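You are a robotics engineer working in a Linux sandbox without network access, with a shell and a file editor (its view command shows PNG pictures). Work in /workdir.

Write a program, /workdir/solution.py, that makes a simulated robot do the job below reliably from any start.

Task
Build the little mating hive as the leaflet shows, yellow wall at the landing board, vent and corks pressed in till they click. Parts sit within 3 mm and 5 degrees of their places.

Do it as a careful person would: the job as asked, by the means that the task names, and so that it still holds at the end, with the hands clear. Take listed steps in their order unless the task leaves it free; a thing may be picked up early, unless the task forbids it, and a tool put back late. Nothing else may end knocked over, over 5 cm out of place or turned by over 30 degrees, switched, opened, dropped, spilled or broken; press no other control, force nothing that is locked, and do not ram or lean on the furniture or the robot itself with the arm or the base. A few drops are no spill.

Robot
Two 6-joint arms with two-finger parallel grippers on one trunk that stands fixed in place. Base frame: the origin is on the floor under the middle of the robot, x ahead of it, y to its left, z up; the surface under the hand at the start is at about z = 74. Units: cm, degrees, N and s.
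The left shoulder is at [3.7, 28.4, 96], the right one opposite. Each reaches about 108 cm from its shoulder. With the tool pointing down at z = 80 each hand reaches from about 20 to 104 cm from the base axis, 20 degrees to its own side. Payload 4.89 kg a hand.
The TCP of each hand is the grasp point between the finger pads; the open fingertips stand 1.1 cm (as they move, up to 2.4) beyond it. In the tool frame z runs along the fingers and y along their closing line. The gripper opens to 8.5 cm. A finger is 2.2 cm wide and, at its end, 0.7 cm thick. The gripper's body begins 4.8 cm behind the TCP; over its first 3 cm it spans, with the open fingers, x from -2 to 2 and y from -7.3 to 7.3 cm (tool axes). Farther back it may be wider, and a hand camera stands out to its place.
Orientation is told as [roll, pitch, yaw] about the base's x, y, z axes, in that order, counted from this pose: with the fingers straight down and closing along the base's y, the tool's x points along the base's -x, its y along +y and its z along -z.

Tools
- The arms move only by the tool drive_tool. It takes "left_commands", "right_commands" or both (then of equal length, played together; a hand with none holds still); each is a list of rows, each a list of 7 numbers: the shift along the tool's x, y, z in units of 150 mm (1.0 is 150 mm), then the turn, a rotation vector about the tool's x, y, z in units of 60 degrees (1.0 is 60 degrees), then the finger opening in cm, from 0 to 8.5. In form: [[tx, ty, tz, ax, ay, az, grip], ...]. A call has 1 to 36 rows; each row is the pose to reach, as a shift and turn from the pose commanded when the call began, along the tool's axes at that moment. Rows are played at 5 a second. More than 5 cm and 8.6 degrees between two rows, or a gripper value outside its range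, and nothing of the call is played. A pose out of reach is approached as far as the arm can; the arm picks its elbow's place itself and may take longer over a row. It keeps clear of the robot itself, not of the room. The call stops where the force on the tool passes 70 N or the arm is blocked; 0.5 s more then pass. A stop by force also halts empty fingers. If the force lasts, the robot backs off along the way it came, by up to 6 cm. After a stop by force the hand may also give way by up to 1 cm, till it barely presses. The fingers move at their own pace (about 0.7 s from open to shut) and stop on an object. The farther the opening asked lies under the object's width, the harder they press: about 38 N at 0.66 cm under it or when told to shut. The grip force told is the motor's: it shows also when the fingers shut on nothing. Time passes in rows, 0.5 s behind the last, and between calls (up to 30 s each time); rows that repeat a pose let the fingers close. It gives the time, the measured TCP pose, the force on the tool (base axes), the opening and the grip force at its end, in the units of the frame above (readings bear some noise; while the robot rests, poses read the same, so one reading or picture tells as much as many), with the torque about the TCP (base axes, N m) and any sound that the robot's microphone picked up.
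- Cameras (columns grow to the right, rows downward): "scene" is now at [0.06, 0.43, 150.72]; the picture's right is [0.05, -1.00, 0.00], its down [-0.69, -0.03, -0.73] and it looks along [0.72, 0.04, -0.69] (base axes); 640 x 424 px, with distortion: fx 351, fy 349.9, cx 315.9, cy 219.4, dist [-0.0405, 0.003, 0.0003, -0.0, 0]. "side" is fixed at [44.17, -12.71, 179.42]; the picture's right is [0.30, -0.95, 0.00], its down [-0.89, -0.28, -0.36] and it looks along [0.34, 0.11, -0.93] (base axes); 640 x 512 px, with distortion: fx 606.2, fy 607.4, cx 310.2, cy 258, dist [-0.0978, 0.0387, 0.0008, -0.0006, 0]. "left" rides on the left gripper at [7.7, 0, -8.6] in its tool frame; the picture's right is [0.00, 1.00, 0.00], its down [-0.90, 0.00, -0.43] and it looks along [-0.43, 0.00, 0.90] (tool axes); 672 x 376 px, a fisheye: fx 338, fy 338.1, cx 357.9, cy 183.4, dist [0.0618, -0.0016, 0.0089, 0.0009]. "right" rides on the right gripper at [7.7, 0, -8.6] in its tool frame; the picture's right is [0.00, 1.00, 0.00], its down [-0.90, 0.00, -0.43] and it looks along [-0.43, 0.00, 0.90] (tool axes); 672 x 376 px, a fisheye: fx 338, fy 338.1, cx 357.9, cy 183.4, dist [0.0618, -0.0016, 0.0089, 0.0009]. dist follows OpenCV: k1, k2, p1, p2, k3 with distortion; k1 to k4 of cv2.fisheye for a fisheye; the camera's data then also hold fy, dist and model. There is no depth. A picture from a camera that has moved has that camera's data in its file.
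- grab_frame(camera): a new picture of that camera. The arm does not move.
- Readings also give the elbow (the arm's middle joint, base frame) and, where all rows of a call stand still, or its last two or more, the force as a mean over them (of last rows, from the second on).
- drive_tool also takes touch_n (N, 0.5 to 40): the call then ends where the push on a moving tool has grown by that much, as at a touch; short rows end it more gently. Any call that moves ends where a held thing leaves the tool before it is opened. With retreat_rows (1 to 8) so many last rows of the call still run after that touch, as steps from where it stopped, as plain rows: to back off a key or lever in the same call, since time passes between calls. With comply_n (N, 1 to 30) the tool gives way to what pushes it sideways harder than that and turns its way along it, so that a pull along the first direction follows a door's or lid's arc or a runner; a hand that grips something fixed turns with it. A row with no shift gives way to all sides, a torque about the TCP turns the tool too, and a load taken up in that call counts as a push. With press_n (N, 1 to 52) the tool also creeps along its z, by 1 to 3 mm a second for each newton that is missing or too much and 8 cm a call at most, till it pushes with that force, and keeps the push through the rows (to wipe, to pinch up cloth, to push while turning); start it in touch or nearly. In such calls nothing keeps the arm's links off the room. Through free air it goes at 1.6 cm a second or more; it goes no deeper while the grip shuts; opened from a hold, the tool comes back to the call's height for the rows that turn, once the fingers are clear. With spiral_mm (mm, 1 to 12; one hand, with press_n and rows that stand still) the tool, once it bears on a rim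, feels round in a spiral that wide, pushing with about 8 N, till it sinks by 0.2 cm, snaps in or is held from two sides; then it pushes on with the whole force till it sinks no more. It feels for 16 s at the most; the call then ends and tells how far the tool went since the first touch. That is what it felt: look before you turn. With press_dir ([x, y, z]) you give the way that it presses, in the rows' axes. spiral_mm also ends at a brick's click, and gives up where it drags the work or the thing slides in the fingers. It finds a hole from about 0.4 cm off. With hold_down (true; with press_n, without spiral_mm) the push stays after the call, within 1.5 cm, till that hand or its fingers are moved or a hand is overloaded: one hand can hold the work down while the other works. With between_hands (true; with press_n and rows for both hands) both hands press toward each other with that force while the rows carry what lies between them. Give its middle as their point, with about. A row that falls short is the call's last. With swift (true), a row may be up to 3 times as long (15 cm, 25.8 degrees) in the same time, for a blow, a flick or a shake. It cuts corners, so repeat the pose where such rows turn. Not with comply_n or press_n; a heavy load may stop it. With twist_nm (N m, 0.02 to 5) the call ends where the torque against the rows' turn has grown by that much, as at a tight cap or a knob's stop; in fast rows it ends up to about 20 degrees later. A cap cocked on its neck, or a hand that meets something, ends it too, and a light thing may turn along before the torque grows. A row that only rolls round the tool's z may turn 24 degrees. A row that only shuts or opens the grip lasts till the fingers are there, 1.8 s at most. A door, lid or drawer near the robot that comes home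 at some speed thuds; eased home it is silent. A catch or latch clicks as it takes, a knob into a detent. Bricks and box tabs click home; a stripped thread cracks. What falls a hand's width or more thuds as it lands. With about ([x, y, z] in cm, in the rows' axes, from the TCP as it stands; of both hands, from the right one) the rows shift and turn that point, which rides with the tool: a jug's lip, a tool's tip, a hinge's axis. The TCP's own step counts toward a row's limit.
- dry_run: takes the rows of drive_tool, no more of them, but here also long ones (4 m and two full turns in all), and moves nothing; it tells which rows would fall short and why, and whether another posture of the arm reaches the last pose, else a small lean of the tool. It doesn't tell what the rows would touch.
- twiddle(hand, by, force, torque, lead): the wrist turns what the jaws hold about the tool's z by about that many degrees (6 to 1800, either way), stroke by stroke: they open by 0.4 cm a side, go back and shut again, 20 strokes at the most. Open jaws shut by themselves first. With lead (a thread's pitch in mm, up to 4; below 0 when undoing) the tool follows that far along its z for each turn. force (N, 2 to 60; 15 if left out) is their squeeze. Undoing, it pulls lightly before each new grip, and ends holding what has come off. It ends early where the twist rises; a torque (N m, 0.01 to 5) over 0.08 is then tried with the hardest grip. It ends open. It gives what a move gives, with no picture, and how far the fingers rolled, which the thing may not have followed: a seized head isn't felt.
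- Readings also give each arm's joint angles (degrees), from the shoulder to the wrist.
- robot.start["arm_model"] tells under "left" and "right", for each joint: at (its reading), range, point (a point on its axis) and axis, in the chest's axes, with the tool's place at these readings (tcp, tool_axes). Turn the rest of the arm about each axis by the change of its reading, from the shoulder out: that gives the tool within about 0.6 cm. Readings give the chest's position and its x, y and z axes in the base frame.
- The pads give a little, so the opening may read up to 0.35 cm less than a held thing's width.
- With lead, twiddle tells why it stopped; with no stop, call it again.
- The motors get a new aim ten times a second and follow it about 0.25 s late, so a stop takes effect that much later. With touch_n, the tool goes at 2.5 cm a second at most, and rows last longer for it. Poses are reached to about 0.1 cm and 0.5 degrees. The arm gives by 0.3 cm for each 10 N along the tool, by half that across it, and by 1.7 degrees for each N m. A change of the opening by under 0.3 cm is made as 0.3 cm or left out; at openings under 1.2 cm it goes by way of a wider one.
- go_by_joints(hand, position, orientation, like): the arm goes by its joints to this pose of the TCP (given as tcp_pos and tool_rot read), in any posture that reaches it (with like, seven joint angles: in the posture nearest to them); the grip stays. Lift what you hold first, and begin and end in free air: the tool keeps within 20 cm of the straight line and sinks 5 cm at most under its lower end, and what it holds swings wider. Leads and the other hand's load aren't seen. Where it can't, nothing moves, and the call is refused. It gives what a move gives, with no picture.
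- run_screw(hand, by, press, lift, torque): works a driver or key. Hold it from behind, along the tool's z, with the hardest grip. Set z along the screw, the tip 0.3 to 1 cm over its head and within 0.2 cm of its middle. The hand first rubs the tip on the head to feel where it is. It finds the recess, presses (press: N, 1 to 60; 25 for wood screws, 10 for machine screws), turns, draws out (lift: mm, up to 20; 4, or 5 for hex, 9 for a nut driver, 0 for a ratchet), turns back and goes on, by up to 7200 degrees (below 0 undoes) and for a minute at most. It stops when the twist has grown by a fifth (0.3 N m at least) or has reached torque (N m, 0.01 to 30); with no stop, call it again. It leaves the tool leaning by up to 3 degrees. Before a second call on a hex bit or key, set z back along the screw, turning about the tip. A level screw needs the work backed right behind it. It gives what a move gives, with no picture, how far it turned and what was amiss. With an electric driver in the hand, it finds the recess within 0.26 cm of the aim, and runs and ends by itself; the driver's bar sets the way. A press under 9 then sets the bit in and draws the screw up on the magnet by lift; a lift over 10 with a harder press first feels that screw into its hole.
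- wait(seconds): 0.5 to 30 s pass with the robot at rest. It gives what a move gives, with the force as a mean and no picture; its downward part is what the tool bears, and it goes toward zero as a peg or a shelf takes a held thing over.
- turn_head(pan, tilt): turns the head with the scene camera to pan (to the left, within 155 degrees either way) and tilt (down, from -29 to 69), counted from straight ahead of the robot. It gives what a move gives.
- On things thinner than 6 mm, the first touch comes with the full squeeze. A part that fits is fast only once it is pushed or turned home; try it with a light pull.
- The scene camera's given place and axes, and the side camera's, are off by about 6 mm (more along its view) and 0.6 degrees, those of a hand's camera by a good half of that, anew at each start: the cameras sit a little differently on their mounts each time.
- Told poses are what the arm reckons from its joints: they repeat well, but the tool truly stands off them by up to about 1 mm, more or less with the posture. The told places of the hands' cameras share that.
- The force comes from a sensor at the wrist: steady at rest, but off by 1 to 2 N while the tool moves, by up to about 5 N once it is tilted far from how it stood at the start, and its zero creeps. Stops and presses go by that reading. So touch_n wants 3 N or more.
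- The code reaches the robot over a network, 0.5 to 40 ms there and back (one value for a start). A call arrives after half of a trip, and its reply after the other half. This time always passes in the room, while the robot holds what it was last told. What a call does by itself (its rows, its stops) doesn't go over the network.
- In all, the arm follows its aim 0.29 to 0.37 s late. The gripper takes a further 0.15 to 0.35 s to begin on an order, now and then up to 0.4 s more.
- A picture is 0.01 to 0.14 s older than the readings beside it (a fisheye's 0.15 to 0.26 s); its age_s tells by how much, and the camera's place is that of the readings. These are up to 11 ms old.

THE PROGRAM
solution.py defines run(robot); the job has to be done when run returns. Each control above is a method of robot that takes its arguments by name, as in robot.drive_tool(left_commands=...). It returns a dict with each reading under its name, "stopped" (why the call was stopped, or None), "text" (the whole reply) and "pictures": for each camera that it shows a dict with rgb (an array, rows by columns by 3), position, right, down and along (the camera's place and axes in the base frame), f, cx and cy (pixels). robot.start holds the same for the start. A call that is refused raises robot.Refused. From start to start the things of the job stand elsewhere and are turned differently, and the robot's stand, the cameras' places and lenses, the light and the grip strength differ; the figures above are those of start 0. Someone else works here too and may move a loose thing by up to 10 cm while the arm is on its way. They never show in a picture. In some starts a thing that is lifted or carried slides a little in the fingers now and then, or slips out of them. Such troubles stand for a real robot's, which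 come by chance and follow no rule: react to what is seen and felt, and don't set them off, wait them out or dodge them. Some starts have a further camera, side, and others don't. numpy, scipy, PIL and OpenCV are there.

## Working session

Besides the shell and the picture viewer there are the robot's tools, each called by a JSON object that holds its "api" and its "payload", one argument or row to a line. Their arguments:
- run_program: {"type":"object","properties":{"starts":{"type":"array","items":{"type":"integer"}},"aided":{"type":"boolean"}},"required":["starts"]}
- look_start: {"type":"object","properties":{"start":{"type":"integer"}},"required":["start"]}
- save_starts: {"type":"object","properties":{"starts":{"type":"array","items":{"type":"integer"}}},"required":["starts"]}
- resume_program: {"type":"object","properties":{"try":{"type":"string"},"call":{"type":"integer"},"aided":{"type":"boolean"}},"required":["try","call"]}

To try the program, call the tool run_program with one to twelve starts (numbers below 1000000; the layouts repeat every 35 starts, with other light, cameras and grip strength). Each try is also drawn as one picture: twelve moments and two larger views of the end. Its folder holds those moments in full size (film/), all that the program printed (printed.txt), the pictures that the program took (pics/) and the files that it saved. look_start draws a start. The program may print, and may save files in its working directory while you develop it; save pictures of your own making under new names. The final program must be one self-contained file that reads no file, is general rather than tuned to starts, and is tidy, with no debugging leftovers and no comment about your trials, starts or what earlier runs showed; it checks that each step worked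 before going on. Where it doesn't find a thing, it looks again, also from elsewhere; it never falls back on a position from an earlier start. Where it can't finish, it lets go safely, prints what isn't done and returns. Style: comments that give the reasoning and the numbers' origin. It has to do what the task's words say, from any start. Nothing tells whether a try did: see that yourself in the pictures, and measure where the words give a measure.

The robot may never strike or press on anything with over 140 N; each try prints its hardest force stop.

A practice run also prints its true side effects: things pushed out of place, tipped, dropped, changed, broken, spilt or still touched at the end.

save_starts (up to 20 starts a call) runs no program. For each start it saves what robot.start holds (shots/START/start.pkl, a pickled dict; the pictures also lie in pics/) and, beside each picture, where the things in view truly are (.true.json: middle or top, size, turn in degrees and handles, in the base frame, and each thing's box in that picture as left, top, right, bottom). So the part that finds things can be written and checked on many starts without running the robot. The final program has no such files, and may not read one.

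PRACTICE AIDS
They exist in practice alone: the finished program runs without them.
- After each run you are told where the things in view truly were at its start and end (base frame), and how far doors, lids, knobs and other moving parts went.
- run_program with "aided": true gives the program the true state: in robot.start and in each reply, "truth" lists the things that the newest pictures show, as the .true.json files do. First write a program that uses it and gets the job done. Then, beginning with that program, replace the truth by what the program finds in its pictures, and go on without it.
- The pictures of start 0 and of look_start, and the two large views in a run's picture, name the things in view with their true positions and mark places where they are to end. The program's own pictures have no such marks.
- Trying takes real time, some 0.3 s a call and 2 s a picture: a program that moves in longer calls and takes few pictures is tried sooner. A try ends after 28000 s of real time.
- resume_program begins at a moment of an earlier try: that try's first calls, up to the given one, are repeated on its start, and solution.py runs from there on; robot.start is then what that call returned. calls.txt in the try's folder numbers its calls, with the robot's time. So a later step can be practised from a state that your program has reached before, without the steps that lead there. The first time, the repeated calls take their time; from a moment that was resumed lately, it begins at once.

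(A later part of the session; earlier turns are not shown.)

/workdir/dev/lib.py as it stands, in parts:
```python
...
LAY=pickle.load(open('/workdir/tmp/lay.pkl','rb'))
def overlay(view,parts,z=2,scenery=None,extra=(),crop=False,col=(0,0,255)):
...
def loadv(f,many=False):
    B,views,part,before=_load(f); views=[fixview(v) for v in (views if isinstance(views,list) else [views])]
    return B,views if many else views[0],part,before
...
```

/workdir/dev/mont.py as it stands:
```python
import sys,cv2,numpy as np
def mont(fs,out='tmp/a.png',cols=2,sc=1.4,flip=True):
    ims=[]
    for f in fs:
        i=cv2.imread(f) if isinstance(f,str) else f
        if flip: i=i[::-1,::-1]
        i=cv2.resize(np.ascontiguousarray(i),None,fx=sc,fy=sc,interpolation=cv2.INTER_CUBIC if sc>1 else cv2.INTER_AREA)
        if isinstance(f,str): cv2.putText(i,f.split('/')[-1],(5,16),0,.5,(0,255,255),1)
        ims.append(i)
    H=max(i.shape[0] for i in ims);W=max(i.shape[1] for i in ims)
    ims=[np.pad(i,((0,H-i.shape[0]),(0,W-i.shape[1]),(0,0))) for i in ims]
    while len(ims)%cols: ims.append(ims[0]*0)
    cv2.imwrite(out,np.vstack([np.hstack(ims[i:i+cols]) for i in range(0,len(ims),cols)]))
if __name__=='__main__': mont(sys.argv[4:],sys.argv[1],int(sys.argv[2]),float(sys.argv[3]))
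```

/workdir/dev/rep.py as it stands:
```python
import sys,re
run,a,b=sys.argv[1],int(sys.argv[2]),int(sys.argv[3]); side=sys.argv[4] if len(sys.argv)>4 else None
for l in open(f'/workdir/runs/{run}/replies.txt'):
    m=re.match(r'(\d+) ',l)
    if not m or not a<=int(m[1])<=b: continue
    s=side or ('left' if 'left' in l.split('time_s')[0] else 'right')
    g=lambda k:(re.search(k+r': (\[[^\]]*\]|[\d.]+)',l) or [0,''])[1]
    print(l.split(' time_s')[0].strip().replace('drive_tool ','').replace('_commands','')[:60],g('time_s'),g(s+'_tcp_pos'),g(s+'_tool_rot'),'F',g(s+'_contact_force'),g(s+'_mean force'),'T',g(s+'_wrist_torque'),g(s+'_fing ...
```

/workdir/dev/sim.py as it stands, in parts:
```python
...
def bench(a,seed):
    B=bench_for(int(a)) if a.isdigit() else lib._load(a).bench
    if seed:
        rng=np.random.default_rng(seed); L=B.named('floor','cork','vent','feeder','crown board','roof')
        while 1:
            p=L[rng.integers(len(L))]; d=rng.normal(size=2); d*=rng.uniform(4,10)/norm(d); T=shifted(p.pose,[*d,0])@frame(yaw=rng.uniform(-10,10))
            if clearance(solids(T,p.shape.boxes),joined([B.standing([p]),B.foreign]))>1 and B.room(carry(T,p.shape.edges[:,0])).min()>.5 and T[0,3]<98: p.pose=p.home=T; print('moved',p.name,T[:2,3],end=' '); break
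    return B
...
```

```bash
cd /workdir && sed -n '/STEP 8/,/STEP 9/p' runs/023_start134/log.txt | cut -c1-200; sed -n '/STEP 15/,$p' runs/023_start135/log.txt | cut -c1-200; ./py dev/rep.py 023_start134 318 337 | cut -c1-220; ./py - <<'EOF'
from lib import *
import pickle
for s in (134%35,135%35,139%35):
    for t in LAY[s]:
        if t['name'] in('hive floor','hive roof'): print(t)
EOF
```

```text
304 STEP 8 frame t=1048
305 PLAN frame (86.88 -26.73 75.80 y-180.0) right grip [0.   0.   9.82] tilt 0 drop 0.5 cost 1.3
307   sight#307 frame  sup 0.86 hits 85 [-0.02 -0.02  0.    0.    0.   -0.04] TRUE-est [-0.1   0.09  0.  ] yaw 0.0 tilt 0 (est 0.0) z [75.8, 84.2]
315   sight#315 floor  sup 0.64 hits 619 [-0.01  0.01  0.   -0.   -0.   -0.03] TRUE-est [-0.01  0.02  0.  ] yaw 0.4 tilt 0 (est 0.0) z [74.0, 87.8]
315    agree [array([-0.06,  0.19, -0.12,  0.23,  0.14, -0.01])] 0.68
315   sight#315 frame held sup 0.66 hits 200 + [-0.01  0.01  0.18  0.01 -0.   -0.06] TRUE-est [-0.1   0.05 -0.15] yaw -0.4 tilt 0 (est 0.1) z [89.3, 97.7]
315    slid 0.66 [-0.01  0.01  0.19  0.01  0.05 -0.06] TRUE-est [-0.1   0.05 -0.16] yaw -0.4 tilt 0 (est 0.0) z [89.3, 97.7]
329    bears 0.85 [-0.24  0.88  2.58  0.07 -6.    0.  ] 0.52 0.0 [0. 0.]
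333    bears 0.4 [ 0.44  0.64  3.82  1.03 -2.99  2.  ] -0.05 0.0 [0.  0.1]
337   sight#337 floor  sup 0.58 hits 500 [-0.01  0.03  0.    0.    0.    0.03] TRUE-est [ 0.01 -0.02  0.  ] yaw 0.4 tilt 0 (est 0.0) z [74.0, 87.8]
337    agree [array([-0.01,  0.22, -0.11,  0.28,  0.13, -0.03])] 0.68
337   sight#337 frame  sup 0.83 hits 120 + [-0.06 -0.12  0.    0.   -0.   -0.07] TRUE-est [-0.16  0.01  0.  ] yaw -0.5 tilt 0 (est 0.0) z [76.8, 85.2]
337    off seat 0.38 frame TRUE [-0.1  0.3  0. ] yaw -1.0 tilt 0
337 STEP 9 frame t=1126
519 STEP 15 roof t=1725
520 PLAN roof (78.35 59.09 74.00 y173.8) left grip [ 0.63 -0.    6.57] tilt -15 drop 0 cost 0.7
522   sight#522 roof  sup 0.80 hits 177 [0.13 0.01 0.   0.   0.   0.04] TRUE-est [-0.09  0.08  0.03] yaw 0.1 tilt 0 (est 0.0) z [74.0, 79.8]
530   sight#530 floor  sup 0.57 hits 373 [ 0.11 -0.09  0.    0.    0.    0.43] TRUE-est [-0.03 -0.06  0.  ] yaw -0.2 tilt 0 (est 0.0) z [74.0, 87.8]
530    agree [array([-0.12, -0.21,  0.07, -0.19,  0.17,  0.1 ])] 0.58
530   sight#530 roof held sup 0.56 hits 254 + [-0.21  0.14 -0.03  0.12  0.09 -0.15] TRUE-est [ 0.17 -0.1   0.1 ] yaw -0.3 tilt 0 (est 0.4) z [91.9, 97.9]
530    slid 0.56 [-0.21  0.14 -0.03  0.12  0.09 -0.15] TRUE-est [ 0.17 -0.1   0.1 ] yaw -0.3 tilt 0 (est 0.4) z [91.9, 97.9]
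546    bears -0.2 [-0.21 -0.15  4.26 10.97 -7.04 -2.  ] 0.16 0.0 [0. 0.]
550   sight#550 floor  sup 0.68 hits 191 [-0.02  0.01 -0.   -0.   -0.   -0.04] TRUE-est [-0.02 -0.07  0.  ] yaw -0.2 tilt 0 (est 0.0) z [74.0, 87.8]
550    agree [array([-0.05,  0.04, -0.01,  0.04,  0.05,  0.08])] 0.69
550   sight#550 roof  sup 0.59 hits 335 + [ 0.08 -0.05 -0.   -0.   -0.    0.28] TRUE-est [0.13 0.02 0.03] yaw -0.5 tilt 0 (est 0.0) z [84.8, 90.6]
550    off seat 0.26 roof TRUE [-0.2   0.1   0.03] yaw 0.0 tilt 0
552 END t=1828
318 {'right': 5, 'touch_n': 3} 715.3 [66.15, 19.33, 95.22] [0.0, 0.1, -0.5] F [0.6, -0.1, 0.1]  T [0.02, 0.09, 0.03] 1.67 37.8 , tilt: [3.5, 36.3]
319 {'right': 6} 717.2 [66.16, 19.32, 95.09] [0.0, 0.1, -0.5] F [0.4, 0.2, 0.3] [0.3, 0.2, 0.08] T [-0.01, 0.06, 0.02] 1.67 37.8 , tilt: [3.5, 36.3]
320 {'right': 6} 719.0 [66.14, 19.31, 94.91] [0.0, 0.1, -0.5] F [0.5, 0.3, 0.2] [0.46, 0.17, 0.25] T [-0.03, 0.07, 0.02] 1.67 37.5 , tilt: [3.5, 36.3]
321 {'right': 6} 720.9 [66.14, 19.31, 94.79] [0.0, 0.1, -0.5] F [0.6, 0.3, 0.5] [0.55, 0.27, 0.36] T [-0.02, 0.08, 0.02] 1.67 38.0 , tilt: [3.5, 36.3]
322 {'right': 6} 722.7 [66.15, 19.32, 94.6] [0.0, 0.1, -0.5] F [0.5, 0.0, 0.4] [0.52, 0.04, 0.42] T [0.0, 0.07, 0.03] 1.67 37.3 , tilt: [3.5, 36.3]
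323 {'right': 6} 724.5 [66.13, 19.32, 94.49] [0.0, 0.1, -0.5] F [0.7, 0.1, 0.3] [0.44, 0.29, 0.34] T [0.0, 0.1, 0.03] 1.67 37.4 , tilt: [3.5, 36.3]
324 {'right': 6} 726.4 [66.15, 19.33, 94.32] [0.0, 0.1, -0.5] F [0.5, 0.3, 0.3] [0.58, 0.29, 0.06] T [-0.04, 0.06, 0.03] 1.67 37.7 , tilt: [3.5, 36.3]
325 {'right': 7, 'touch_n': 3} 728.4 [66.14, 19.31, 92.12] [0.0, 0.1, -0.5] F [0.4, 0.2, 0.1]  T [-0.02, 0.05, 0.03] 1.67 37.1 , tilt: [3.5, 36.3]
326 {'right': 13, 'touch_n': 10} 731.7 [66.14, 19.35, 87.69] [0.0, 0.1, -0.5] F [0.1, 0.3, -0.3]  T [-0.02, 0.01, 0.02] 1.67 37.6 , tilt: [3.5, 36.3]
327 {'right': 6} 733.5 [66.15, 19.33, 87.59] [0.0, 0.1, -0.5] F [0.2, 0.1, 0.0] [0.18, 0.09, -0.14] T [0.01, 0.02, 0.03] 1.67 37.9 , tilt: [3.5, 36.3]
328 {'right': 6} 735.4 [66.14, 19.34, 87.42] [0.0, 0.2, -0.4] F [0.3, 0.1, 0.7] [0.5, -0.11, 0.8] T [-0.03, 0.06, 0.02] 1.67 38.2 , tilt: [3.5, 36.3]
329 {'right': 6} 737.2 [66.13, 19.32, 87.4] [0.0, 0.2, -0.4] F [0.3, -0.9, 2.9] [0.47, -0.81, 2.74] T [-0.01, 0.08, 0.03] 1.67 37.6 , tilt: [3.5, 36.3]
330 {'right': 6} 739.0 [66.14, 19.29, 87.28] [0.0, 0.1, -0.5] F [0.3, 0.3, 0.0] [0.44, 0.03, 0.26] T [-0.04, 0.04, 0.02] 1.67 38.2 , tilt: [3.5, 36.3]
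331 {'right': 6} 740.9 [66.1, 19.31, 87.12] [0.0, 0.1, -0.5] F [0.6, 0.3, 0.4] [0.35, 0.11, 0.25] T [-0.04, 0.09, 0.04] 1.67 37.9 , tilt: [3.5, 36.3]
332 {'right': 6} 742.7 [66.15, 19.33, 87.03] [0.0, 0.1, -0.5] F [0.4, 0.1, 0.5] [0.33, 0.22, 0.57] T [-0.01, 0.04, 0.05] 1.67 37.5 , tilt: [3.5, 36.3]
333 {'right': 6} 744.6 [66.15, 19.33, 87.02] [0.1, 0.1, -0.5] F [-0.4, -0.3, 4.1] [-0.21, -0.56, 3.98] T [-0.02, 0.05, 0.05] 1.67 37.6 , tilt: [3.5, 36.3]
334 {'right': 1} 746.3 [66.16, 19.31, 87.03] [0.2, 0.1, -0.5] F [0.3, -1.2, 4.1] [0.32, -1.05, 4.19] T [0.03, 0.11, 0.05] 2.09 0.0 , tilt: [3.5, 36.3]
335 {'right': 7} 748.3 [66.12, 19.27, 91.75] [0.1, 0.1, -0.5] F [0.1, 0.2, -0.1] [0.25, 0.15, -0.13] T [-0.04, 0.01, 0.0] 2.09 0.0 , tilt: [3.5, 36.3]
336 grab_frame {'camera': 'right'} taken    F   T    
337 grab_frame {'camera': 'left'} taken    F   T    
{'name': 'hive floor', 'centre': [82.0, 6.0, 80.9], 'size': [23.2, 16.6, 13.8], 'yaw': -90.0, 'tilt': 0, 'foot_top_z': [74.0, 87.8], 'box': [198, 237, 352, 381]}
{'name': 'hive roof', 'centre': [80.3, 44.5, 76.9], 'size': [24.9, 15.3, 5.8], 'yaw': 5.0, 'tilt': 0, 'foot_top_z': [74.0, 79.8], 'box': [463, 197, 586, 341]}
{'name': 'hive floor', 'centre': [85.2, 19.0, 80.9], 'size': [23.2, 16.6, 13.8], 'yaw': -80.0, 'tilt': 0, 'foot_top_z': [74.0, 87.8], 'box': [78, 159, 334, 355]}
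{'name': 'hive roof', 'centre': [78.3, 59.0, 76.9], 'size': [24.9, 15.3, 5.8], 'yaw': -6.0, 'tilt': 0, 'foot_top_z': [74.0, 79.8], 'box': [467, 62, 646, 285]}
{'name': 'hive floor', 'centre': [83.9, 8.8, 80.9], 'size': [23.2, 16.6, 13.8], 'yaw': -4.0, 'tilt': 0, 'foot_top_z': [74.0, 87.8], 'box': [237, 221, 340, 384]}
{'name': 'hive roof', 'centre': [81.8, 43.1, 76.9], 'size': [24.9, 15.3, 5.8], 'yaw': -2.0, 'tilt': 0, 'foot_top_z': [74.0, 79.8], 'box': [429, 203, 548, 330]}
```

```bash
cd /workdir && cat src/70_planning.py
```

```text
# ---------------------------------------------------------------- planning

SIDES = ('left', 'right')
PARKED = {'left': tool(38, 54, 108), 'right': tool(38, -54, 108)}

# How each part is held: its width there, the opening on the way in and on letting go, the lowest
# height that the pads may reach, and the places (x, y) and tool yaws to choose from.  The depths
# follow from the room beside the part in its rack and in the hive.
ACROSS, ALONG, ANY = (0, 180), (90, -90), range(0, 360, 30)
HOLDS = {
    'floor': (2.25, 4.4, 4.4, 11.35, [(x, y) for x in (-10.475, 10.475) for y in (-5.675, 5.675)], ALONG),
    'vent': (1.6, 3.8, 3.0, 1.0, [(0, 0)], ANY),
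    'end wall': (1.0, 3.0, 2.6, 6.4, [(0, 0), (-2, 0), (2, 0)], ACROSS),
    'yellow wall': (1.0, 3.0, 2.6, 6.4, [(0, 0), (-3.5, 0), (3.5, 0)], ACROSS),
    'white wall': (1.0, 3.0, 2.6, 6.4, [(0, 0), (-3.5, 0), (3.5, 0)], ACROSS),
    'gate': (5.4, 7.0, 6.2, 3.7, [(0, 0)], ALONG),
    'feeder': (1.0, 2.4, 1.8, 8.2, [(0, 0)], ACROSS),
    'excluder': (0.6, 2.8, 1.3, 8.35, [(0, 0), (-2, 0), (2, 0)], ACROSS),
    'frame': (1.7, 2.6, 2.1, 7.4, [(0, 0), (-2, 0), (2, 0)], ACROSS),
    'crown board': (1.6, 3.8, 3.0, 0.85, [(0, 0), (0, -2.5), (0, 2.5)], ALONG),
    'cork': (3.0, 5.2, 4.2, 0.72, [(0, 0)], ANY),
    'roof': (1.7, 3.9, 3.2, 3.95, [(0, 0), (-2, 0), (2, 0)], ACROSS),
}
# Where the fingers have no room at the very end, a part that is guided by then is let go a little early.
DROPS = {'frame': (0, 0.25, 0.5), 'excluder': (0, 0.25, 0.5), 'gate': (2.3,)}


class Grip:
    """A way to hold a part: the tool's pose in the part's frame, and the openings that go with it."""

    def __init__(self, pose, width, opening, release, cost):
        self.pose, self.width, self.opening, self.release, self.cost = pose, width, opening, release, cost

    def backed(self, pose, distance):
        """Where the hand is, so far before it takes hold or after it has let go."""
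        return raised(pose, distance)


@functools.cache
def grips(name, fine=False):
    """All ways to hold a part.  A tilt about the closing line lengthens the reach, but upright is best."""
    width, opening, release, lowest, places, yaws = HOLDS[name]
    tilts = (17,) if name == 'gate' else range(-45, 46, 3 if fine else 15)
    # The posts stand over a wall's ends by 0.5 cm; the hand keeps another 0.6 off them for feeling its way in.
    half = SHAPES[name].high[0]
    posts = mirrored(half - 1.1, half + 1.5, -1.2, 1.2, 0, POST_TOP - DECK, ys=(1,)) if name.endswith('wall') else []
    found = []
    for (x, y), yaw, tilt in itertools.product(places, range(0, 360, 5) if fine and yaws is ANY else yaws, tilts):
        tips = tool(x, y, lowest + 1.1 * abs(np.sin(np.radians(tilt))), yaw, tilt)
        if name == 'gate':
            # No finger fits between gate and wall: the pads take its edges, flush with its inner face.
            tips = tips @ frame(x=1.1 - 0.13)
        pose = tips @ frame(z=-fingertip(width))
        if (clearance(solids(pose, hand_boxes(opening)[2:]), solids(np.eye(4), SHAPES[name].boxes)) > 0.02
                and clearance(solids(pose, hand_boxes(width)), solids(np.eye(4), posts)) > 0):
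            off_middle = 0 if name == 'floor' else np.hypot(x, y)
            found.append(Grip(pose, width, opening, release, (tilt / 20) ** 2 + 0.3 * off_middle))
    return found


def turns(name):
    """The turns about the vertical that leave a part the same."""
    yaws = ANY if SHAPES[name].round else (0,) if name in ('floor', 'yellow wall', 'white wall') else ACROSS
    return np.array([frame(yaw=yaw) for yaw in yaws])


def strain(side, poses, height):
    """A cost for reaching poses and the ones so much higher: 0 when easy, infinite when out of reach."""
    spare = np.minimum(spare_reach(side, poses), spare_reach(side, raised(poses, height)))
    return np.where(spare > 0, np.maximum(0, 1 - spare / 5), np.inf)


def lift_for(part):
    """How far a part has to rise straight up to be out of its rack."""
    return max(3.0, RACKS[part.name][-1][1][2] + 1.3) if part.name in RACKS else 3.0


def hover_for(name, seat):
    """How far over its seat a part is lined up."""
    return ENTRIES[name][0] + 1.6 - seat[2, 3]


def hand_room(side, pose, gap, obstacles, height):
    """The least room round a hand that comes straight down to a pose from so much higher."""
    return min(clearance(arm_solids(side, raised(pose, step), gap), obstacles) for step in np.linspace(0, height, 4))


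class Plan:
    """Which arm takes a part how, and where the part ends."""

    def __init__(self, side, grip, turn, drop, cost):
        self.side, self.grip, self.turn, self.drop, self.cost = side, grip, turn, drop, cost


def takings(part, obstacles):
    """The arms and grips with which a part can be taken where it stands, with their costs.

    At the end of the reach or in a tight corner, only a grip between the usual ones may fit.
    """
    options = []
    for choice in (grips(part.name), grips(part.name, fine=True)):
        poses = part.pose @ np.array([grip.pose for grip in choice])
        for side in SIDES:
            for grip, pose, cost in zip(choice, poses, strain(side, poses, max(lift_for(part), 5.0))):
                room = hand_room(side, pose, grip.opening, obstacles, 6.0) if cost < np.inf else 0
                if room > 0.08:
                    options.append((grip.cost + cost + max(0, 0.5 - room), side, grip))
        if options:
            break
    return options


def plans(part, target, hover, obstacles):
    """Ways to bring a part to a target, the best first."""
    variants, options = turns(part.name), []
    for cost, side, grip in takings(part, obstacles):
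        ends = target @ variants @ grip.pose
        swing = 1 - ends[:, :3, 1] @ (part.pose @ grip.pose)[:3, 1]
        costs = cost + strain(side, ends, hover + 1) + 0.1 * swing + abs(posture(side, ends)[1]) / 600
        options += [(total, side, grip, turn) for total, turn in zip(costs, variants) if total < np.inf]
    options.sort(key=lambda option: option[0])
    for batch in range(0, len(options), 60):
        found = []
        for cost, side, grip, turn in options[batch:batch + 60]:
            for drop in DROPS.get(part.name, (0,)):
                room = min(hand_room(side, raised(target @ turn @ grip.pose, drop), gap, obstacles, hover)
                           for gap in (grip.width, grip.release))
                if room > 0.06:
                    found.append(Plan(side, grip, turn, drop, cost + max(0, 0.5 - room)))
                    break
        yield from sorted(found, key=lambda plan: plan.cost)


def route(side, start, goal, gap, load, obstacles, sag=0.0, margin=1.3):
    """Rows from one pose to another that keep the hand and its load (solids in the tool frame) clear, or None.

    The way leads straight up, across and straight down; the longer ones rise higher and pull in
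    toward the shoulder, where the arm has more room to turn.  On the way across, the load also
    stays clear if it hangs lower by the sag.
    """
    def room(pose, sunk=0.0):
        bodies = [arm_solids(side, pose, gap), moved(pose, load), moved(raised(pose, -sunk), load)]
        return clearance(joined(bodies), obstacles, margin + 0.1)

    def corners(pose, height, pull):
        rises = [rise for rise in np.linspace(0, height - pose[2, 3], 12) if spare_reach(side, raised(pose, rise), passing=True) > least]
        inward = unit(SHOULDER[:2] * [1, 1 if side == 'left' else -1] - pose[:2, 3])
        return [pose, raised(pose, max(rises, default=0)), shifted(pose, [*(pull * inward), height - pose[2, 3]])]

    @functools.cache
    def passable(first, second, need, sunk):
        poses = np.array(line(side, np.reshape(first, (4, 4)), np.reshape(second, (4, 4)), 2.0))
        return spare_reach(side, poses, passing=True).min() > least - 0.2 and all(room(pose, sunk) > need for pose in poses)

    needs = [min(margin, room(start) - 0.1), margin, margin, margin, min(margin, room(goal) - 0.1)]
    pulls, least = (0, 7, 16, 28), min(0, spare_reach(side, start, passing=True) - 0.05)
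    for rise, one, other in sorted(itertools.product((0, 2, 4, 7, 10, 14, 19), pulls, pulls),
                                   key=lambda way: 2 * way[0] + way[1] + way[2]):
        height = max(start[2, 3], goal[2, 3]) + rise
        points = corners(start, height, one) + corners(goal, height, other)[::-1]
        legs = [leg for leg in zip(points, points[1:], needs, (0, sag / 2, sag, sag / 2, 0)) if norm(between(*leg[:2])) > 1e-3]
        if all(passable(tuple(first.ravel()), tuple(second.ravel()), need, sunk) for first, second, need, sunk in legs):
            return [pose for first, second, *_ in legs for pose in line(side, first, second, 4.0) + [second]]
    return route(side, start, goal, gap, load, obstacles, sag - 1.5) if sag > 1 else None


def skim(side, start, goal, gap, load, obstacles):
    """Rows that carry a load toward a goal just over the table, for as far as that way is free.

    It rises by up to 3 cm over low things and ends 8 cm short of the goal.
    """
    way, rows = goal[:2, 3] - start[:2, 3], [start]
    for distance in np.arange(1.5, norm(way) - 8, 1.5):
        ahead = (shifted(start, [*distance * unit(way), rise]) for rise in (0, 1.5, 3) if start[2, 3] + rise > rows[-1][2, 3] - 0.1)
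        pose = next((pose for pose in ahead if strain(side, pose, 10) < 1
                     and clearance(joined([arm_solids(side, pose, gap), moved(pose, load)]), obstacles) > 2), None)
        if pose is None:
            break
        rows += [raised(rows[-1], pose[2, 3] - rows[-1][2, 3])] * int(pose[2, 3] > rows[-1][2, 3] + 0.1) + [pose]
    return rows[1:]


def best_plan(part, target, hover, obstacles):
    """The best way to bring a part to a target for which there is also a free route, or None."""
    for plan in itertools.islice(plans(part, target, hover, obstacles), 12):
        start = raised(part.pose @ plan.grip.pose, lift_for(part))
        goal = raised(target @ plan.turn @ plan.grip.pose, hover)
        if route(plan.side, start, goal, plan.grip.width, solids(inverse(plan.grip.pose), part.shape.boxes), obstacles):
            return plan
    return None


def target_for(name, seat, hive):
    """Where a part is brought to.  The gate keeps a little off the wall, which it would scrape on its way down."""
    return hive.pose @ frame(y=-0.7 if name == 'gate' else 0) @ seat


def footprint(rows):
    """Points 1 cm apart over the outlines of some solids, seen from above."""
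    outlines = []
    for row in rows:
        ticks = [np.linspace(-half, half, int(2 * half) + 2) for half in row[3:6]]
        outlines.append(row[:3] + np.stack(np.meshgrid(*ticks), -1).reshape(-1, 3) @ row[6:].reshape(3, 3))
    return np.unique(np.vstack([np.zeros((0, 3)), *outlines])[:, :2].round(1), axis=0)


def distances(poses, shape, rows):
    """For each of many standing poses of a shape, how far it keeps from some solids, seen from above."""
    if not len(rows):
        return np.full(len(poses), np.inf)
    own = footprint(solids(np.eye(4), shape.boxes))
    points = own @ poses[:, :2, :2].transpose(0, 2, 1) + poses[:, None, :2, 3]
    return KDTree(footprint(rows)).query(points, distance_upper_bound=20)[0].min(1)


MOVABLE = ('vent', 'cork', 'feeder')        # small things that may be set aside and stand safely anywhere
BROAD = ('floor', 'crown board', 'roof')    # the hand takes these well inside their outline
ELBOW_ROOM = 4.0                            # so far a small thing must stand from others for the hand to take it


def workable(bench, site, in_way, steps):
    """Goes through the steps in thought, with the floor at a site: can every part be brought to it?"""
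    if not all(takings(part, bench.obstacles([part])) for part in in_way):
        return False
    trial, hive = copy.copy(bench), Part('floor', site, bench.named('floor')[0].shape)
    trial.parts = [part for part in bench.parts if part.name != 'floor' and part not in in_way] + [hive]
    for name, seat in steps:
        part = trial.nearest(name, site @ seat)
        if part:
            obstacles = trial.obstacles([part, *trial.named(*MOVABLE)])
            if not (takings(part, obstacles) if name in MOVABLE else
                    best_plan(part, target_for(name, seat, hive), hover_for(name, seat), obstacles)):
                return False
            trial.parts.remove(part)
        hive.shape = hive.shape.plus(SHAPES[name], seat)
    return True


def building_sites(bench, steps):
    """Places for the floor from which every part can be reached, best first, each with the parts in its way.

    The racks lie within the right arm's reach and the covers within the left one's, and the floor
    mostly stands too far out for both; so it is moved to where the two arms' reaches overlap.
    """
    floor = bench.named('floor')[0]
    sites = np.array([floor.pose] + [frame(x, y, TABLE, yaw) for yaw in (-90, -80, -100, 0, 90, 180)
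                                     for x in np.arange(55, 90, 1.0) for y in np.arange(-40, 40, 1.5)])
    plate = np.array([[x, y, 0, 1] for x in (-11.6, 11.6) for y in (-6.8, 6.8)])
    edge = bench.room((sites @ plate.T).transpose(0, 2, 1)).min(1)
    sites, edge = sites[edge > 0.9], edge[edge > 0.9]
    loose = bench.named(*MOVABLE)
    apart = distances(sites, floor.shape, joined([bench.standing([floor, *loose]), bench.foreign]))
    # The hand is 15 cm wide where it takes the gate by its edges.
    usable = (apart > 1.0) & (distances(sites, floor.shape, joined([part.solids() for part in bench.named('gate')])) > 5.5)
    sites, cost = sites[usable], (np.maximum(0, 2.5 - edge) + np.maximum(0, 2.5 - apart))[usable] / 2
    in_way = np.array([distances(sites, floor.shape, part.solids()) < ELBOW_ROOM for part in loose]).reshape(len(loose), len(sites))
    cost += 1.5 * in_way.sum(0)

    def easiest(options, targets, hover):
        return np.min([np.full(len(sites), np.inf)] + [(cost + strain(side, ends @ grip.pose, hover + 1))
                                                       for cost, side, grip in options for ends in targets], 0)

    shift = norm(sites[:, :2, 3] - floor.pose[:2, 3]) + abs(wrap(heading(sites) - heading(floor.pose))) / 5
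    cost += np.where(shift > 0, 1 + shift / 40 + easiest(takings(floor, bench.obstacles([floor])), [sites], 10), 0)
    built = floor.shape
    options = {part: takings(part, bench.obstacles([part, floor, *loose])) for part in bench.parts if part is not floor}
    for name, seat in steps:
        hive, hover = solids(np.eye(4), built.boxes), hover_for(name, seat)

        @functools.cache
        def fitting(grip):
            return [seat @ turn for turn in turns(name)[::3 if SHAPES[name].round else 1]
                    if clearance(solids(raised(seat @ turn @ grip.pose, max(DROPS.get(name, (0,)))), hand_boxes(grip.release)), hive) > 0.06]

        for part in bench.named(name):
            best = np.min([np.full(len(sites), np.inf)] + [easiest([option], [sites @ end for end in fitting(option[2])], hover)
                                                           for option in options[part]], 0)
            # A small thing can be passed from one arm to the other by way of the table.
            cost += (np.minimum(best, 3) if name in MOVABLE else best) / len(bench.named(name))
        built = built.plus(SHAPES[name], seat)
    for _ in range(40):
        if not np.isfinite(cost).any():
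            return
        site, blocking = sites[cost.argmin()], [part for part, blocks in zip(loose, in_way[:, cost.argmin()]) if blocks]
        if workable(bench, site, blocking, steps):
            yield site, blocking
        cost[norm(sites[:, :2, 3] - site[:2, 3]) + abs(wrap(heading(sites) - heading(site))) / 5 < 2.2] = np.inf


def spare_places(bench, part, keep_clear=joined([]), sides=SIDES):
    """Free places on the table to set a part down, best first: near, roomy and in reach of the given arms."""
    places = np.array([frame(x, y, TABLE, yaw) for yaw in ((0,) if part.shape.round else (0, 90, 180, -90))
                       for x in np.arange(55, 92, 1.5) for y in np.arange(-60, 70, 1.5)])
    corners = np.array([[x, y, 0, 1] for x, y in itertools.product(*zip(part.shape.low[:2], part.shape.high[:2]))])
    edge = bench.room((places @ corners.T).transpose(0, 2, 1)).min(1)
    apart = distances(places, part.shape, joined([bench.standing([part]), bench.foreign, keep_clear]))
    cost = norm(places[:, :2, 3] - part.home[:2, 3]) / 30 + np.maximum(0, 7 - apart) + np.maximum(0, 7 - edge) / 2
    cost[(apart < (0.8 if part.name in BROAD else ELBOW_ROOM - 1)) | (edge < 2)] = np.inf
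    strains = np.array([strain(side, places @ tool(0, 0, part.shape.high[2] + 2), 6) for side in sides])
    cost += strains.min(0) + 2 * np.minimum(strains.max(0), 1.5)
    return places[np.argsort(cost)[:np.isfinite(cost).sum()]]
```

```bash
cd /workdir && cat > dev/slids.py <<'EOF'
import sys,glob,re,numpy as np
np.set_printoptions(precision=2,suppress=True,linewidth=200)
v=lambda s:np.array(s.split(),float)
for r in sys.argv[1:]:
  for f in sorted(glob.glob('runs/%s_start*/log.txt'%r)):
    cur=None
    for l in open(f):
        m=re.match(r'\s*(\d+)\s+sight#\d+ (.*) held sup (\S+) hits \d+ \+? ?\[(.*?)\] TRUE-est \[(.*?)\] yaw (\S+) tilt (\S+) \(est (\S+)\)',l)
        if m: cur=m; sup=float(m.group(3)); continue
        m=re.match(r'\s*(\d+)\s+slid (\S+) \[(.*?)\] TRUE-est \[(.*?)\] yaw (\S+) tilt (\S+) \(est (\S+)\)',l)
        if m and cur and float(m.group(2))>max(1.12*sup,.3):
            print(f[5:17],m.group(1),'%-11s'%cur.group(2),'%.2f->%s'%(sup,m.group(2)),'diff',v(m.group(3))-v(cur.group(4)),'err',v(cur.group(5)),'->',v(m.group(4)),'tilt',m.group(6),cur.group(8),'->',m.group(7)); sup=float(m.group(2))
EOF
./py dev/slids.py 023 022 019 020 021 | cut -c1-210; cat src/50_finding.py | sed -n '/^def locate/,/^def [a-km-z]/p'
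```

```text
023_start128 251 feeder      0.40->0.49 diff [ 0.   -0.19  0.04 -1.33 -0.14  0.31] err [-0.03 -0.03 -0.17] -> [-0.02  0.06 -0.21] tilt 0 0.2 -> 1.2
023_start128 528 feeder      0.51->0.62 diff [ 0.01  0.24  0.01  1.61 -0.07 -0.1 ] err [-0.03  0.04  0.04] -> [-0.03 -0.07  0.04] tilt 2 0.2 -> 1.7
023_start128 819 cork        0.34->0.44 diff [ 0.06  0.09 -0.07  2.76  0.76 -0.01] err [ 0.01 -0.06 -0.02] -> [-0.07 -0.1   0.05] tilt 0 0.3 -> 3.1
023_start128 839 cork        0.41->0.47 diff [-0.07  0.08  0.07  1.26  2.41  0.  ] err [ -0.03 -10.18  -4.59] -> [  0.19 -10.33  -4.42] tilt 0 0.5 -> 3.1
023_start129 149 end wall    0.15->0.72 diff [ 0.18  0.11 -2.75  1.09  5.27 -0.22] err [ 0.39  0.03 -2.78] -> [-0.2   0.   -0.02] tilt 5 0.7 -> 4.7
023_start129 267 gate        0.53->0.67 diff [ 0.02  0.14  0.06  2.75 -0.17 -0.04] err [-0.11 -0.02  0.05] -> [-0.12 -0.04 -0.01] tilt 7 2.8 -> 5.5
023_start129 539 cork        0.45->0.51 diff [-0.1   0.    0.03  0.    4.18  0.  ] err [-0.01  0.04  0.05] -> [0.02 0.03 0.03] tilt 1 0.3 -> 4.4
023_start129 559 cork        0.35->0.43 diff [-0.04  0.14  0.07  2.72  4.77  0.05] err [-10.04   0.1   -4.66] -> [-9.65 -0.23 -5.54] tilt 0 0.1 -> 5.5
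023_start130 478 cork        0.33->0.41 diff [-0.07  0.01 -0.05  0.    3.71  0.  ] err [-0.04  0.01  0.04] -> [-0.05  0.01  0.1 ] tilt 0 0.3 -> 4.0
023_start130 498 cork        0.39->0.44 diff [ 0.02  0.07 -0.03  2.53  2.01  0.01] err [  0.13 -10.01  -4.79] -> [  0.23 -10.23  -4.31] tilt 0 0.2 -> 3.3
023_start131 504 cork        0.41->0.46 diff [-0.02  0.07 -0.01  1.54  0.87  0.  ] err [  0.01 -10.19  -4.69] -> [  0.09 -10.36  -4.4 ] tilt 0 0.5 -> 2.3
023_start132 44 vent        0.37->0.42 diff [-0.1   0.06 -0.04  0.   -0.01  0.  ] err [-0.15 -0.13 -0.07] -> [-0.05 -0.19 -0.03] tilt 0 0.2 -> 0.2
023_start132 60 floor       0.41->0.52 diff [-0.31 -0.02  0.03  0.3   0.97  0.29] err [-0.01 -0.16  0.03] -> [ 0.16 -0.1   0.02] tilt 1 0.3 -> 1.1
023_start133 498 cork        0.34->0.41 diff [-0.07  0.    0.02  0.    3.35  0.  ] err [ -2.3   76.27 -15.95] -> [ -1.35  76.28 -16.07] tilt 0 0.3 -> 3.6
023_start133 538 roof        0.42->0.55 diff [-0.08  0.2  -0.17  0.54  0.7   0.51] err [-0.07  0.15  0.07] -> [-0.02 -0.02  0.25] tilt 0 0.3 -> 1.2
023_start134 43 vent        0.34->0.39 diff [ 0.01  0.11  0.13  1.77 -0.26  0.  ] err [ 0.02 -0.15 -0.15] -> [ 0.01 -0.25 -0.27] tilt 0 0.0 -> 1.8
023_start134 475 cork        0.28->0.36 diff [-0.1  -0.08  0.03 -2.38  4.09 -0.01] err [ 31.67   9.95 -15.86] -> [ 32.74  10.59 -13.17] tilt 0 0.4 -> 5.2
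023_start134 495 cork        0.34->0.39 diff [-0.01  0.03  0.01 -0.14  1.37  0.3 ] err [-0.03  0.02  0.09] -> [-0.05 -0.    0.08] tilt 1 0.4 -> 1.7
023_start134 515 roof        0.32->0.48 diff [-0.05  0.06 -0.36  0.28  1.97 -0.06] err [-0.13  0.03 -0.22] -> [-0.19 -0.01  0.13] tilt 1 0.9 -> 1.2
023_start134 515 roof        0.48->0.55 diff [-0.14  0.14 -0.43  0.89  1.97  0.22] err [-0.13  0.03 -0.22] -> [-0.1  -0.06  0.21] tilt 1 0.9 -> 1.6
023_start135 491 cork        0.31->0.35 diff [-0.11  0.05  0.07  1.28  2.22 -0.01] err [-0.07 -0.08 -0.02] -> [ 0.01 -0.11 -0.09] tilt 0 0.2 -> 2.7
023_start135 511 cork        0.48->0.54 diff [-0.05  0.04  0.03  1.32  2.28  0.  ] err [ -0.01 -10.14  -4.62] -> [  0.18 -10.26  -4.41] tilt 0 0.2 -> 2.8
023_start136 44 cork        0.32->0.39 diff [-0.05  0.04  0.    1.69  2.91  0.  ] err [-2.99 29.4  -5.56] -> [-2.69 29.21 -6.57] tilt 0 0.3 -> 3.7
023_start136 61 cork        0.30->0.34 diff [-0.06 -0.01 -0.01  0.02  3.02  0.02] err [-0.03 -0.03  0.05] -> [-0.03 -0.02  0.06] tilt 0 0.5 -> 3.4
023_start136 490 cork        0.35->0.4 diff [-0.05  0.01  0.    1.86  3.25  0.  ] err [-18.37 -45.64 -15.91] -> [-17.49 -46.13 -15.43] tilt 0 0.2 -> 3.9
023_start136 529 roof        0.42->0.49 diff [ 0.01  0.09 -0.07  0.5   0.48  0.71] err [-0.1  -0.16  0.05] -> [-0.14 -0.22  0.12] tilt 0 0.6 -> 1.3
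023_start137 503 cork        0.47->0.55 diff [-0.09  0.05  0.05  1.83  3.14  0.  ] err [0.   0.02 0.01] -> [ 0.03 -0.   -0.05] tilt 0 0.1 -> 3.5
023_start138 231 feeder      0.46->0.52 diff [ 0.   -0.21  0.02 -1.2   0.02 -0.19] err [-0.    0.03 -0.15] -> [ 0.    0.15 -0.16] tilt 0 0.2 -> 1.3
023_start138 507 roof        0.37->0.48 diff [ 0.    0.01  0.    0.55 -0.08  0.02] err [-0.15  0.12 -0.05] -> [-0.15  0.13 -0.04] tilt 1 0.8 -> 1.3
023_start139 43 cork        0.36->0.43 diff [-0.04  0.01 -0.01  0.    2.73  0.  ] err [-0.37 74.05 -5.24] -> [-0.13 74.04 -5.23] tilt 0 0.3 -> 3.0
023_start139 212 gate        0.57->0.66 diff [ 0.    0.05  0.09  1.7  -0.02  0.01] err [-0.05  0.02  0.12] -> [-0.05  0.06  0.03] tilt 0 2.3 -> 0.6
023_start139 516 cork        0.35->0.41 diff [-0.07  0.06 -0.11 -0.93  4.97  0.09] err [10.06  0.05 -4.77] -> [10.41  0.03 -3.77] tilt 0 0.1 -> 5.1
022_start123 219 floor       0.29->0.76 diff [-0.11 -0.78 -0.46 -3.01  0.6  -0.37] err [-0.01 -0.48 -0.4 ] -> [ 0.03 -0.06 -0.  ] tilt 3 0.5 -> 3.5
022_start124 388 gate        0.54->0.68 diff [-0.01  0.02  0.    0.01  0.05  1.72] err [-0.   -0.    0.05] -> [ 0.01 -0.02  0.05] tilt 90 90.1 -> 90.1
022_start124 805 cork        0.33->0.38 diff [-0.03  0.01  0.01  0.    1.57  0.  ] err [ -3.13  63.57 -16.05] -> [ -2.69  63.57 -16.14] tilt 0 0.4 -> 1.9
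022_start124 825 cork        0.38->0.43 diff [-0.08  0.04  0.03  1.71  2.98 -0.  ] err [-0.02  0.06 -0.06] -> [ 0.01  0.04 -0.1 ] tilt 0 0.2 -> 3.6
022_start125 256 yellow wall 0.47->0.54 diff [-0.01 -0.06 -0.05  0.12 -0.17  0.16] err [ 0.05  0.12 -0.01] -> [0.08 0.18 0.04] tilt 0 0.2 -> 0.1
022_start125 577 cork        0.37->0.45 diff [-0.08  0.01  0.04  0.01  3.12  0.  ] err [-0.07  0.06  0.05] -> [-0.05  0.05  0.02] tilt 1 0.3 -> 3.4
022_start125 658 cork        0.38->0.44 diff [-0.11  0.05 -0.08 -0.11 -1.99 -0.38] err [-28.38  51.21   6.02] -> [-28.35  50.96   7.18] tilt 0 0.2 -> 1.9
022_start125 675 cork        0.41->0.46 diff [ 0.09  0.04  0.05  1.35 -3.65 -0.01] err [-5.01  8.62 -4.74] -> [-5.34  8.49 -4.66] tilt 0 0.4 -> 4.0
022_start127 67 floor       0.22->0.57 diff [  0.05  -2.32  -0.96 -10.36  -0.15  -0.23] err [ 0.11 -1.05 -0.88] -> [ 0.07 -0.01 -0.02] tilt 13 1.8 -> 12.1
022_start127 134 vent        0.36->0.46 diff [ 0.18  0.08 -0.07  0.09 -3.   -0.01] err [ 0.12  0.07 -0.06] -> [-0.01 -0.01  0.01] tilt 1 0.2 -> 3.2
019_start10/ 40 floor       0.31->0.71 diff [-0.09 -0.69 -0.24 -3.32  0.3   0.06] err [-0.05 -0.35 -0.15] -> [ 0.   -0.06  0.01] tilt 4 1.3 -> 4.4
019_start10/ 455 cork        0.35->0.45 diff [ 0.01 -0.01 -0.15  0.    2.93  0.  ] err [ 0.07  0.04 -0.08] -> [0.   0.04 0.07] tilt 0 0.1 -> 2.9
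019_start10/ 495 roof        0.40->0.46 diff [ 0.    0.02 -0.06  0.33 -0.29  0.06] err [ 0.03  0.02 -0.01] -> [0.04 0.02 0.05] tilt 3 3.3 -> 3.5
019_start10/ 495 roof        0.46->0.6 diff [-0.03  0.04  0.04 -0.78  0.15  0.25] err [ 0.03  0.02 -0.01] -> [ 0.05 -0.05 -0.05] tilt 3 3.3 -> 3.4
019_start24/ 45 floor       0.44->0.52 diff [ 0.14  0.03  0.02  0.46 -0.07 -0.5 ] err [ 0.03 -0.07  0.02] -> [-0.09 -0.04  0.02] tilt 1 1.6 -> 1.1
019_start24/ 370 frame       0.56->0.69 diff [ 0.03  0.03 -0.84 -0.01  0.21  0.02] err [ 0.13  0.11 -0.89] -> [ 0.09  0.08 -0.05] tilt 0 0.3 -> 0.1
019_start27/ 110 end wall    0.19->0.64 diff [  0.52   0.02  -2.5   -0.06 -11.92   0.02] err [-0.42  0.   -2.65] -> [ 0.04 -0.02 -0.06] tilt 12 0.2 -> 11.9
019_start27/ 593 cork        0.43->0.49 diff [-0.07  0.03  0.01  1.93  3.39 -0.  ] err [0.05 0.02 0.01] -> [0.06 0.03 0.01] tilt 0 0.3 -> 4.1
019_start27/ 644 roof        0.46->0.52 diff [-0.1   0.26 -0.31  0.39  0.33  0.48] err [-0.22  0.15 -0.09] -> [-0.14 -0.09  0.21] tilt 0 0.2 -> 0.5
019_start30/ 65 end wall    0.55->0.68 diff [-0.03  0.21 -0.17  1.65  0.53  1.24] err [-0.04  0.04 -0.26] -> [-0.05 -0.04 -0.09] tilt 0 0.3 -> 1.5
019_start30/ 134 white wall  0.49->0.64 diff [ 0.08  0.19 -0.03  1.04 -0.22 -0.36] err [ 0.11  0.   -0.1 ] -> [ 0.05 -0.1  -0.07] tilt 0 0.2 -> 1.3
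019_start30/ 200 gate        0.58->0.65 diff [ 0.    0.08 -0.14  2.34 -0.02  0.03] err [-0.03 -0.08 -0.1 ] -> [-0.02 -0.05  0.03] tilt 0 1.3 -> 1.0
019_start30/ 475 cork        0.30->0.37 diff [-0.1   0.05  0.04  1.17  2.02  0.  ] err [-0.16  0.03 -0.03] -> [-0.1   0.   -0.08] tilt 0 0.3 -> 2.6
019_start30/ 495 cork        0.46->0.53 diff [-0.07  0.04  0.04  1.61  2.78  0.  ] err [ -0.2  -10.16  -4.6 ] -> [  0.04 -10.3   -4.35] tilt 0 0.3 -> 3.5
019_start30/ 514 roof        0.45->0.53 diff [-0.04 -0.07  0.24 -2.37  0.04 -0.07] err [0.04 0.01 0.15] -> [ 0.07 -0.04 -0.08] tilt 0 0.4 -> 2.8
019_start31/ 61 floor       0.27->0.75 diff [-0.05 -1.22 -0.49 -5.31  0.29 -0.09] err [-0.   -0.68 -0.4 ] -> [ 0.02 -0.09 -0.03] tilt 5 0.2 -> 5.4
019_start31/ 514 cork        0.39->0.44 diff [-0.05  0.04 -0.    0.4   2.8  -0.01] err [ -3.72  48.95 -16.14] -> [ -2.93  48.79 -16.64] tilt 0 0.4 -> 3.2
019_start31/ 534 cork        0.41->0.46 diff [-0.06 -0.    0.02 -0.2   2.59 -0.02] err [-0.13  0.02  0.1 ] -> [-0.12  0.02  0.08] tilt 0 0.5 -> 3.1
019_start31/ 554 roof        0.48->0.54 diff [-0.02 -0.03 -0.03 -0.44  0.29 -0.09] err [ 0.03  0.01 -0.1 ] -> [ 0.04  0.02 -0.07] tilt 1 0.6 -> 0.7
019_start32/ 151 white wall  0.54->0.61 diff [ 0.08  0.11 -0.18  0.53 -0.39 -0.23] err [-0.14  0.06 -0.26] -> [-0.19 -0.01 -0.09] tilt 0 0.1 -> 0.6
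019_start32/ 217 gate        0.55->0.67 diff [0.01 0.07 0.12 1.48 0.05 0.06] err [0.05 0.09 0.17] -> [0.04 0.1  0.04] tilt 0 2.4 -> 0.9
019_start32/ 490 cork        0.39->0.46 diff [-0.07  0.01  0.03  0.01  2.66  0.  ] err [ -1.66  66.49 -16.35] -> [ -0.88  66.49 -16.44] tilt 0 0.5 -> 3.0
019_start32/ 510 cork        0.36->0.41 diff [-0.11  0.05  0.07  2.27  3.96  0.  ] err [-0.14  0.    0.02] -> [-0.09 -0.01 -0.06] tilt 0 0.3 -> 4.9
019_start34/ 62 vent        0.45->0.58 diff [ 0.13  0.01  0.    0.38 -1.21  0.06] err [-0.06 -0.1  -0.06] -> [-0.16 -0.1  -0.05] tilt 0 0.5 -> 1.4
019_start34/ 482 cork        0.47->0.54 diff [-0.02 -0.01 -0.06 -1.09  1.88  0.  ] err [ 9.91  0.02 -4.66] -> [10.05  0.09 -4.28] tilt 0 0.4 -> 2.6
019_start4/l 180 gate        0.60->0.73 diff [ 0.01  0.09 -0.14  1.76 -0.06  0.03] err [-0.03 -0.12 -0.17] -> [-0.04 -0.14 -0.02] tilt 1 1.1 -> 0.6
019_start4/l 440 cork        0.39->0.45 diff [-0.06 -0.02  0.01 -0.95  1.69  0.  ] err [-32.91  59.02 -15.91] -> [-32.41  59.29 -15.89] tilt 0 0.5 -> 2.4
019_start4/l 460 cork        0.43->0.53 diff [-0.06  0.01 -0.05  1.85  3.24  0.  ] err [-0.01 -0.06 -0.  ] -> [-0.01 -0.03  0.05] tilt 0 0.2 -> 3.8
019_start8/l 29 cork        0.32->0.39 diff [-0.14  0.03  0.13  0.03  4.96  0.  ] err [-0.06  0.11 -0.07] -> [ 0.02  0.08 -0.19] tilt 0 0.5 -> 5.4
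019_start8/l 452 crown board 0.56->0.66 diff [ 0.   -0.06 -0.01 -0.06  0.01  0.07] err [-0.18 -0.23  0.11] -> [-0.18 -0.18  0.11] tilt 0 0.2 -> 0.2
019_start8/l 595 cork        0.37->0.45 diff [-0.12 -0.01  0.01 -0.01  5.38  0.  ] err [-0.19  0.02  0.17] -> [-0.17  0.03  0.15] tilt 4 0.3 -> 5.6
019_start8/l 612 cork        0.37->0.43 diff [-0.18 -0.12  0.03 -1.93  5.35  0.01] err [-0.06  0.05  0.03] -> [0.03 0.13 0.01] tilt 0 0.2 -> 5.6
020_start107 217 gate        0.50->0.65 diff [-0.11  0.06  0.03  0.64  2.62 -0.39] err [-0.01  0.13  0.03] -> [-0.04  0.1   0.  ] tilt 3 0.2 -> 2.9
020_start108 81 end wall    0.53->0.6 diff [-0.08  0.19 -0.05  1.16  0.38  0.07] err [-0.02 -0.02 -0.11] -> [ 0.02 -0.11 -0.06] tilt 0 0.1 -> 1.2
020_start108 143 white wall  0.55->0.65 diff [ 0.06  0.17 -0.08  0.93 -0.01 -0.16] err [ 0.16 -0.06 -0.19] -> [ 0.1  -0.15 -0.11] tilt 0 0.3 -> 1.3
020_start108 358 excluder    0.40->0.45 diff [-0.05  0.06  0.02  0.02  0.28 -0.01] err [ 0.17 -0.1  -0.17] -> [ 0.19 -0.16 -0.19] tilt 1 0.6 -> 0.9
020_start108 358 excluder    0.45->0.57 diff [ 0.25 -0.29 -0.12 -2.29 -1.29 -0.25] err [ 0.17 -0.1  -0.17] -> [ 0.02  0.01 -0.05] tilt 1 0.6 -> 2.3
020_start109 256 end wall    0.56->0.64 diff [ 0.03 -0.02  0.19  0.   -0.37 -0.01] err [ 0.06  0.04 -0.04] -> [ 0.07  0.05 -0.23] tilt 0 0.2 -> 0.3
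020_start110 46 cork        0.36->0.41 diff [-0.03  0.   -0.02  0.01  3.21  0.  ] err [-1.87 -9.17 -5.47] -> [-1.6  -9.18 -5.54] tilt 0 0.2 -> 3.2
020_start110 583 crown board 0.54->0.63 diff [-0.02 -0.07  0.   -0.02 -0.09  0.09] err [ 0.1  -0.06 -0.05] -> [ 0.11  0.01 -0.05] tilt 0 0.4 -> 0.3
020_start111 160 white wall  0.43->0.61 diff [-0.02  0.01  0.23  0.13  0.27  0.  ] err [-0.1  -0.08  0.05] -> [-0.1  -0.08 -0.18] tilt 0 0.6 -> 0.4
020_start111 585 cork        0.43->0.5 diff [-0.07  0.    0.    0.    3.43  0.  ] err [ -4.71  64.85 -16.24] -> [ -3.72  64.84 -16.49] tilt 0 0.4 -> 3.7
020_start111 605 cork        0.47->0.54 diff [-0.02  0.04 -0.02  0.83  2.75  0.01] err [-0.06 -0.04 -0.01] -> [-0.08 -0.07  0.01] tilt 0 0.5 -> 3.3
020_start111 624 roof        0.43->0.5 diff [ 0.03 -0.01  0.06 -1.26  0.08  0.28] err [ 0.16 -0.05  0.07] -> [ 0.12 -0.11  0.  ] tilt 0 0.4 -> 1.4
020_start116 741 crown board 0.53->0.6 diff [-0.02 -0.07 -0.02 -0.07  0.04  0.22] err [0.12 0.09 0.01] -> [0.14 0.15 0.03] tilt 0 0.7 -> 0.7
020_start116 790 cork        0.45->0.51 diff [-0.03 -0.01 -0.01 -0.94  1.63  0.  ] err [-10.12  -0.12  -4.6 ] -> [-9.98 -0.04 -4.88] tilt 0 0.2 -> 2.0
def locate(views, part, spread, scenery, tries=4000):
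    """Like fit, for one part that may be farther off than its edges lie apart: tries many poses first."""
    poses = screws(np.random.default_rng(0).uniform(-1, 1, (max(1, tries), 6)) @ spread.T)
    scores = np.zeros(len(poses))
    for view in views:
        edges, _ = visible_edges(view, part, scenery(view, part))
        if len(edges):
            stride = 1 + len(edges) * len(views) // 200
            scores += stride * contrasts(view, slants(view.image, 1.5), part.seen_from(view) @ poses, edges[::stride])
    start, results = part.pose, []
    for pose in [np.eye(4), *poses[np.argsort(-scores)[:min(4, tries)]]]:
        part.pose = start @ pose
        fit(views, {part: spread}, scenery, means=[start])
        results.append((part.support, part.hits, part.pose))
    part.support, part.hits, part.pose = max(results, key=lambda result: result[0] * result[1])


def find_mount(arm, views):
```

```bash
cd /workdir && cat > tmp/v1.py <<'EOF'
from lib import *
ims=[]
for f in ('runs/023_start128/v251_feeder.pkl','runs/023_start128/v528_feeder.pkl'):
    B,views,part,before=loadv(f,True)
    row=[]
    for v in views:
        im=overlay(v,[part],z=4,scenery=B.bench.scenery,crop=True); row.append(cv2.resize(im,None,fx=520/im.shape[0],fy=520/im.shape[0]))
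    ims.append(np.hstack(row))
w=max(i.shape[1] for i in ims); cv2.imwrite('tmp/a.png',np.vstack([np.pad(i,((0,0),(0,w-i.shape[1]),(0,0))) for i in ims]))
EOF
./py tmp/v1.py
```

```text
(no output)
```

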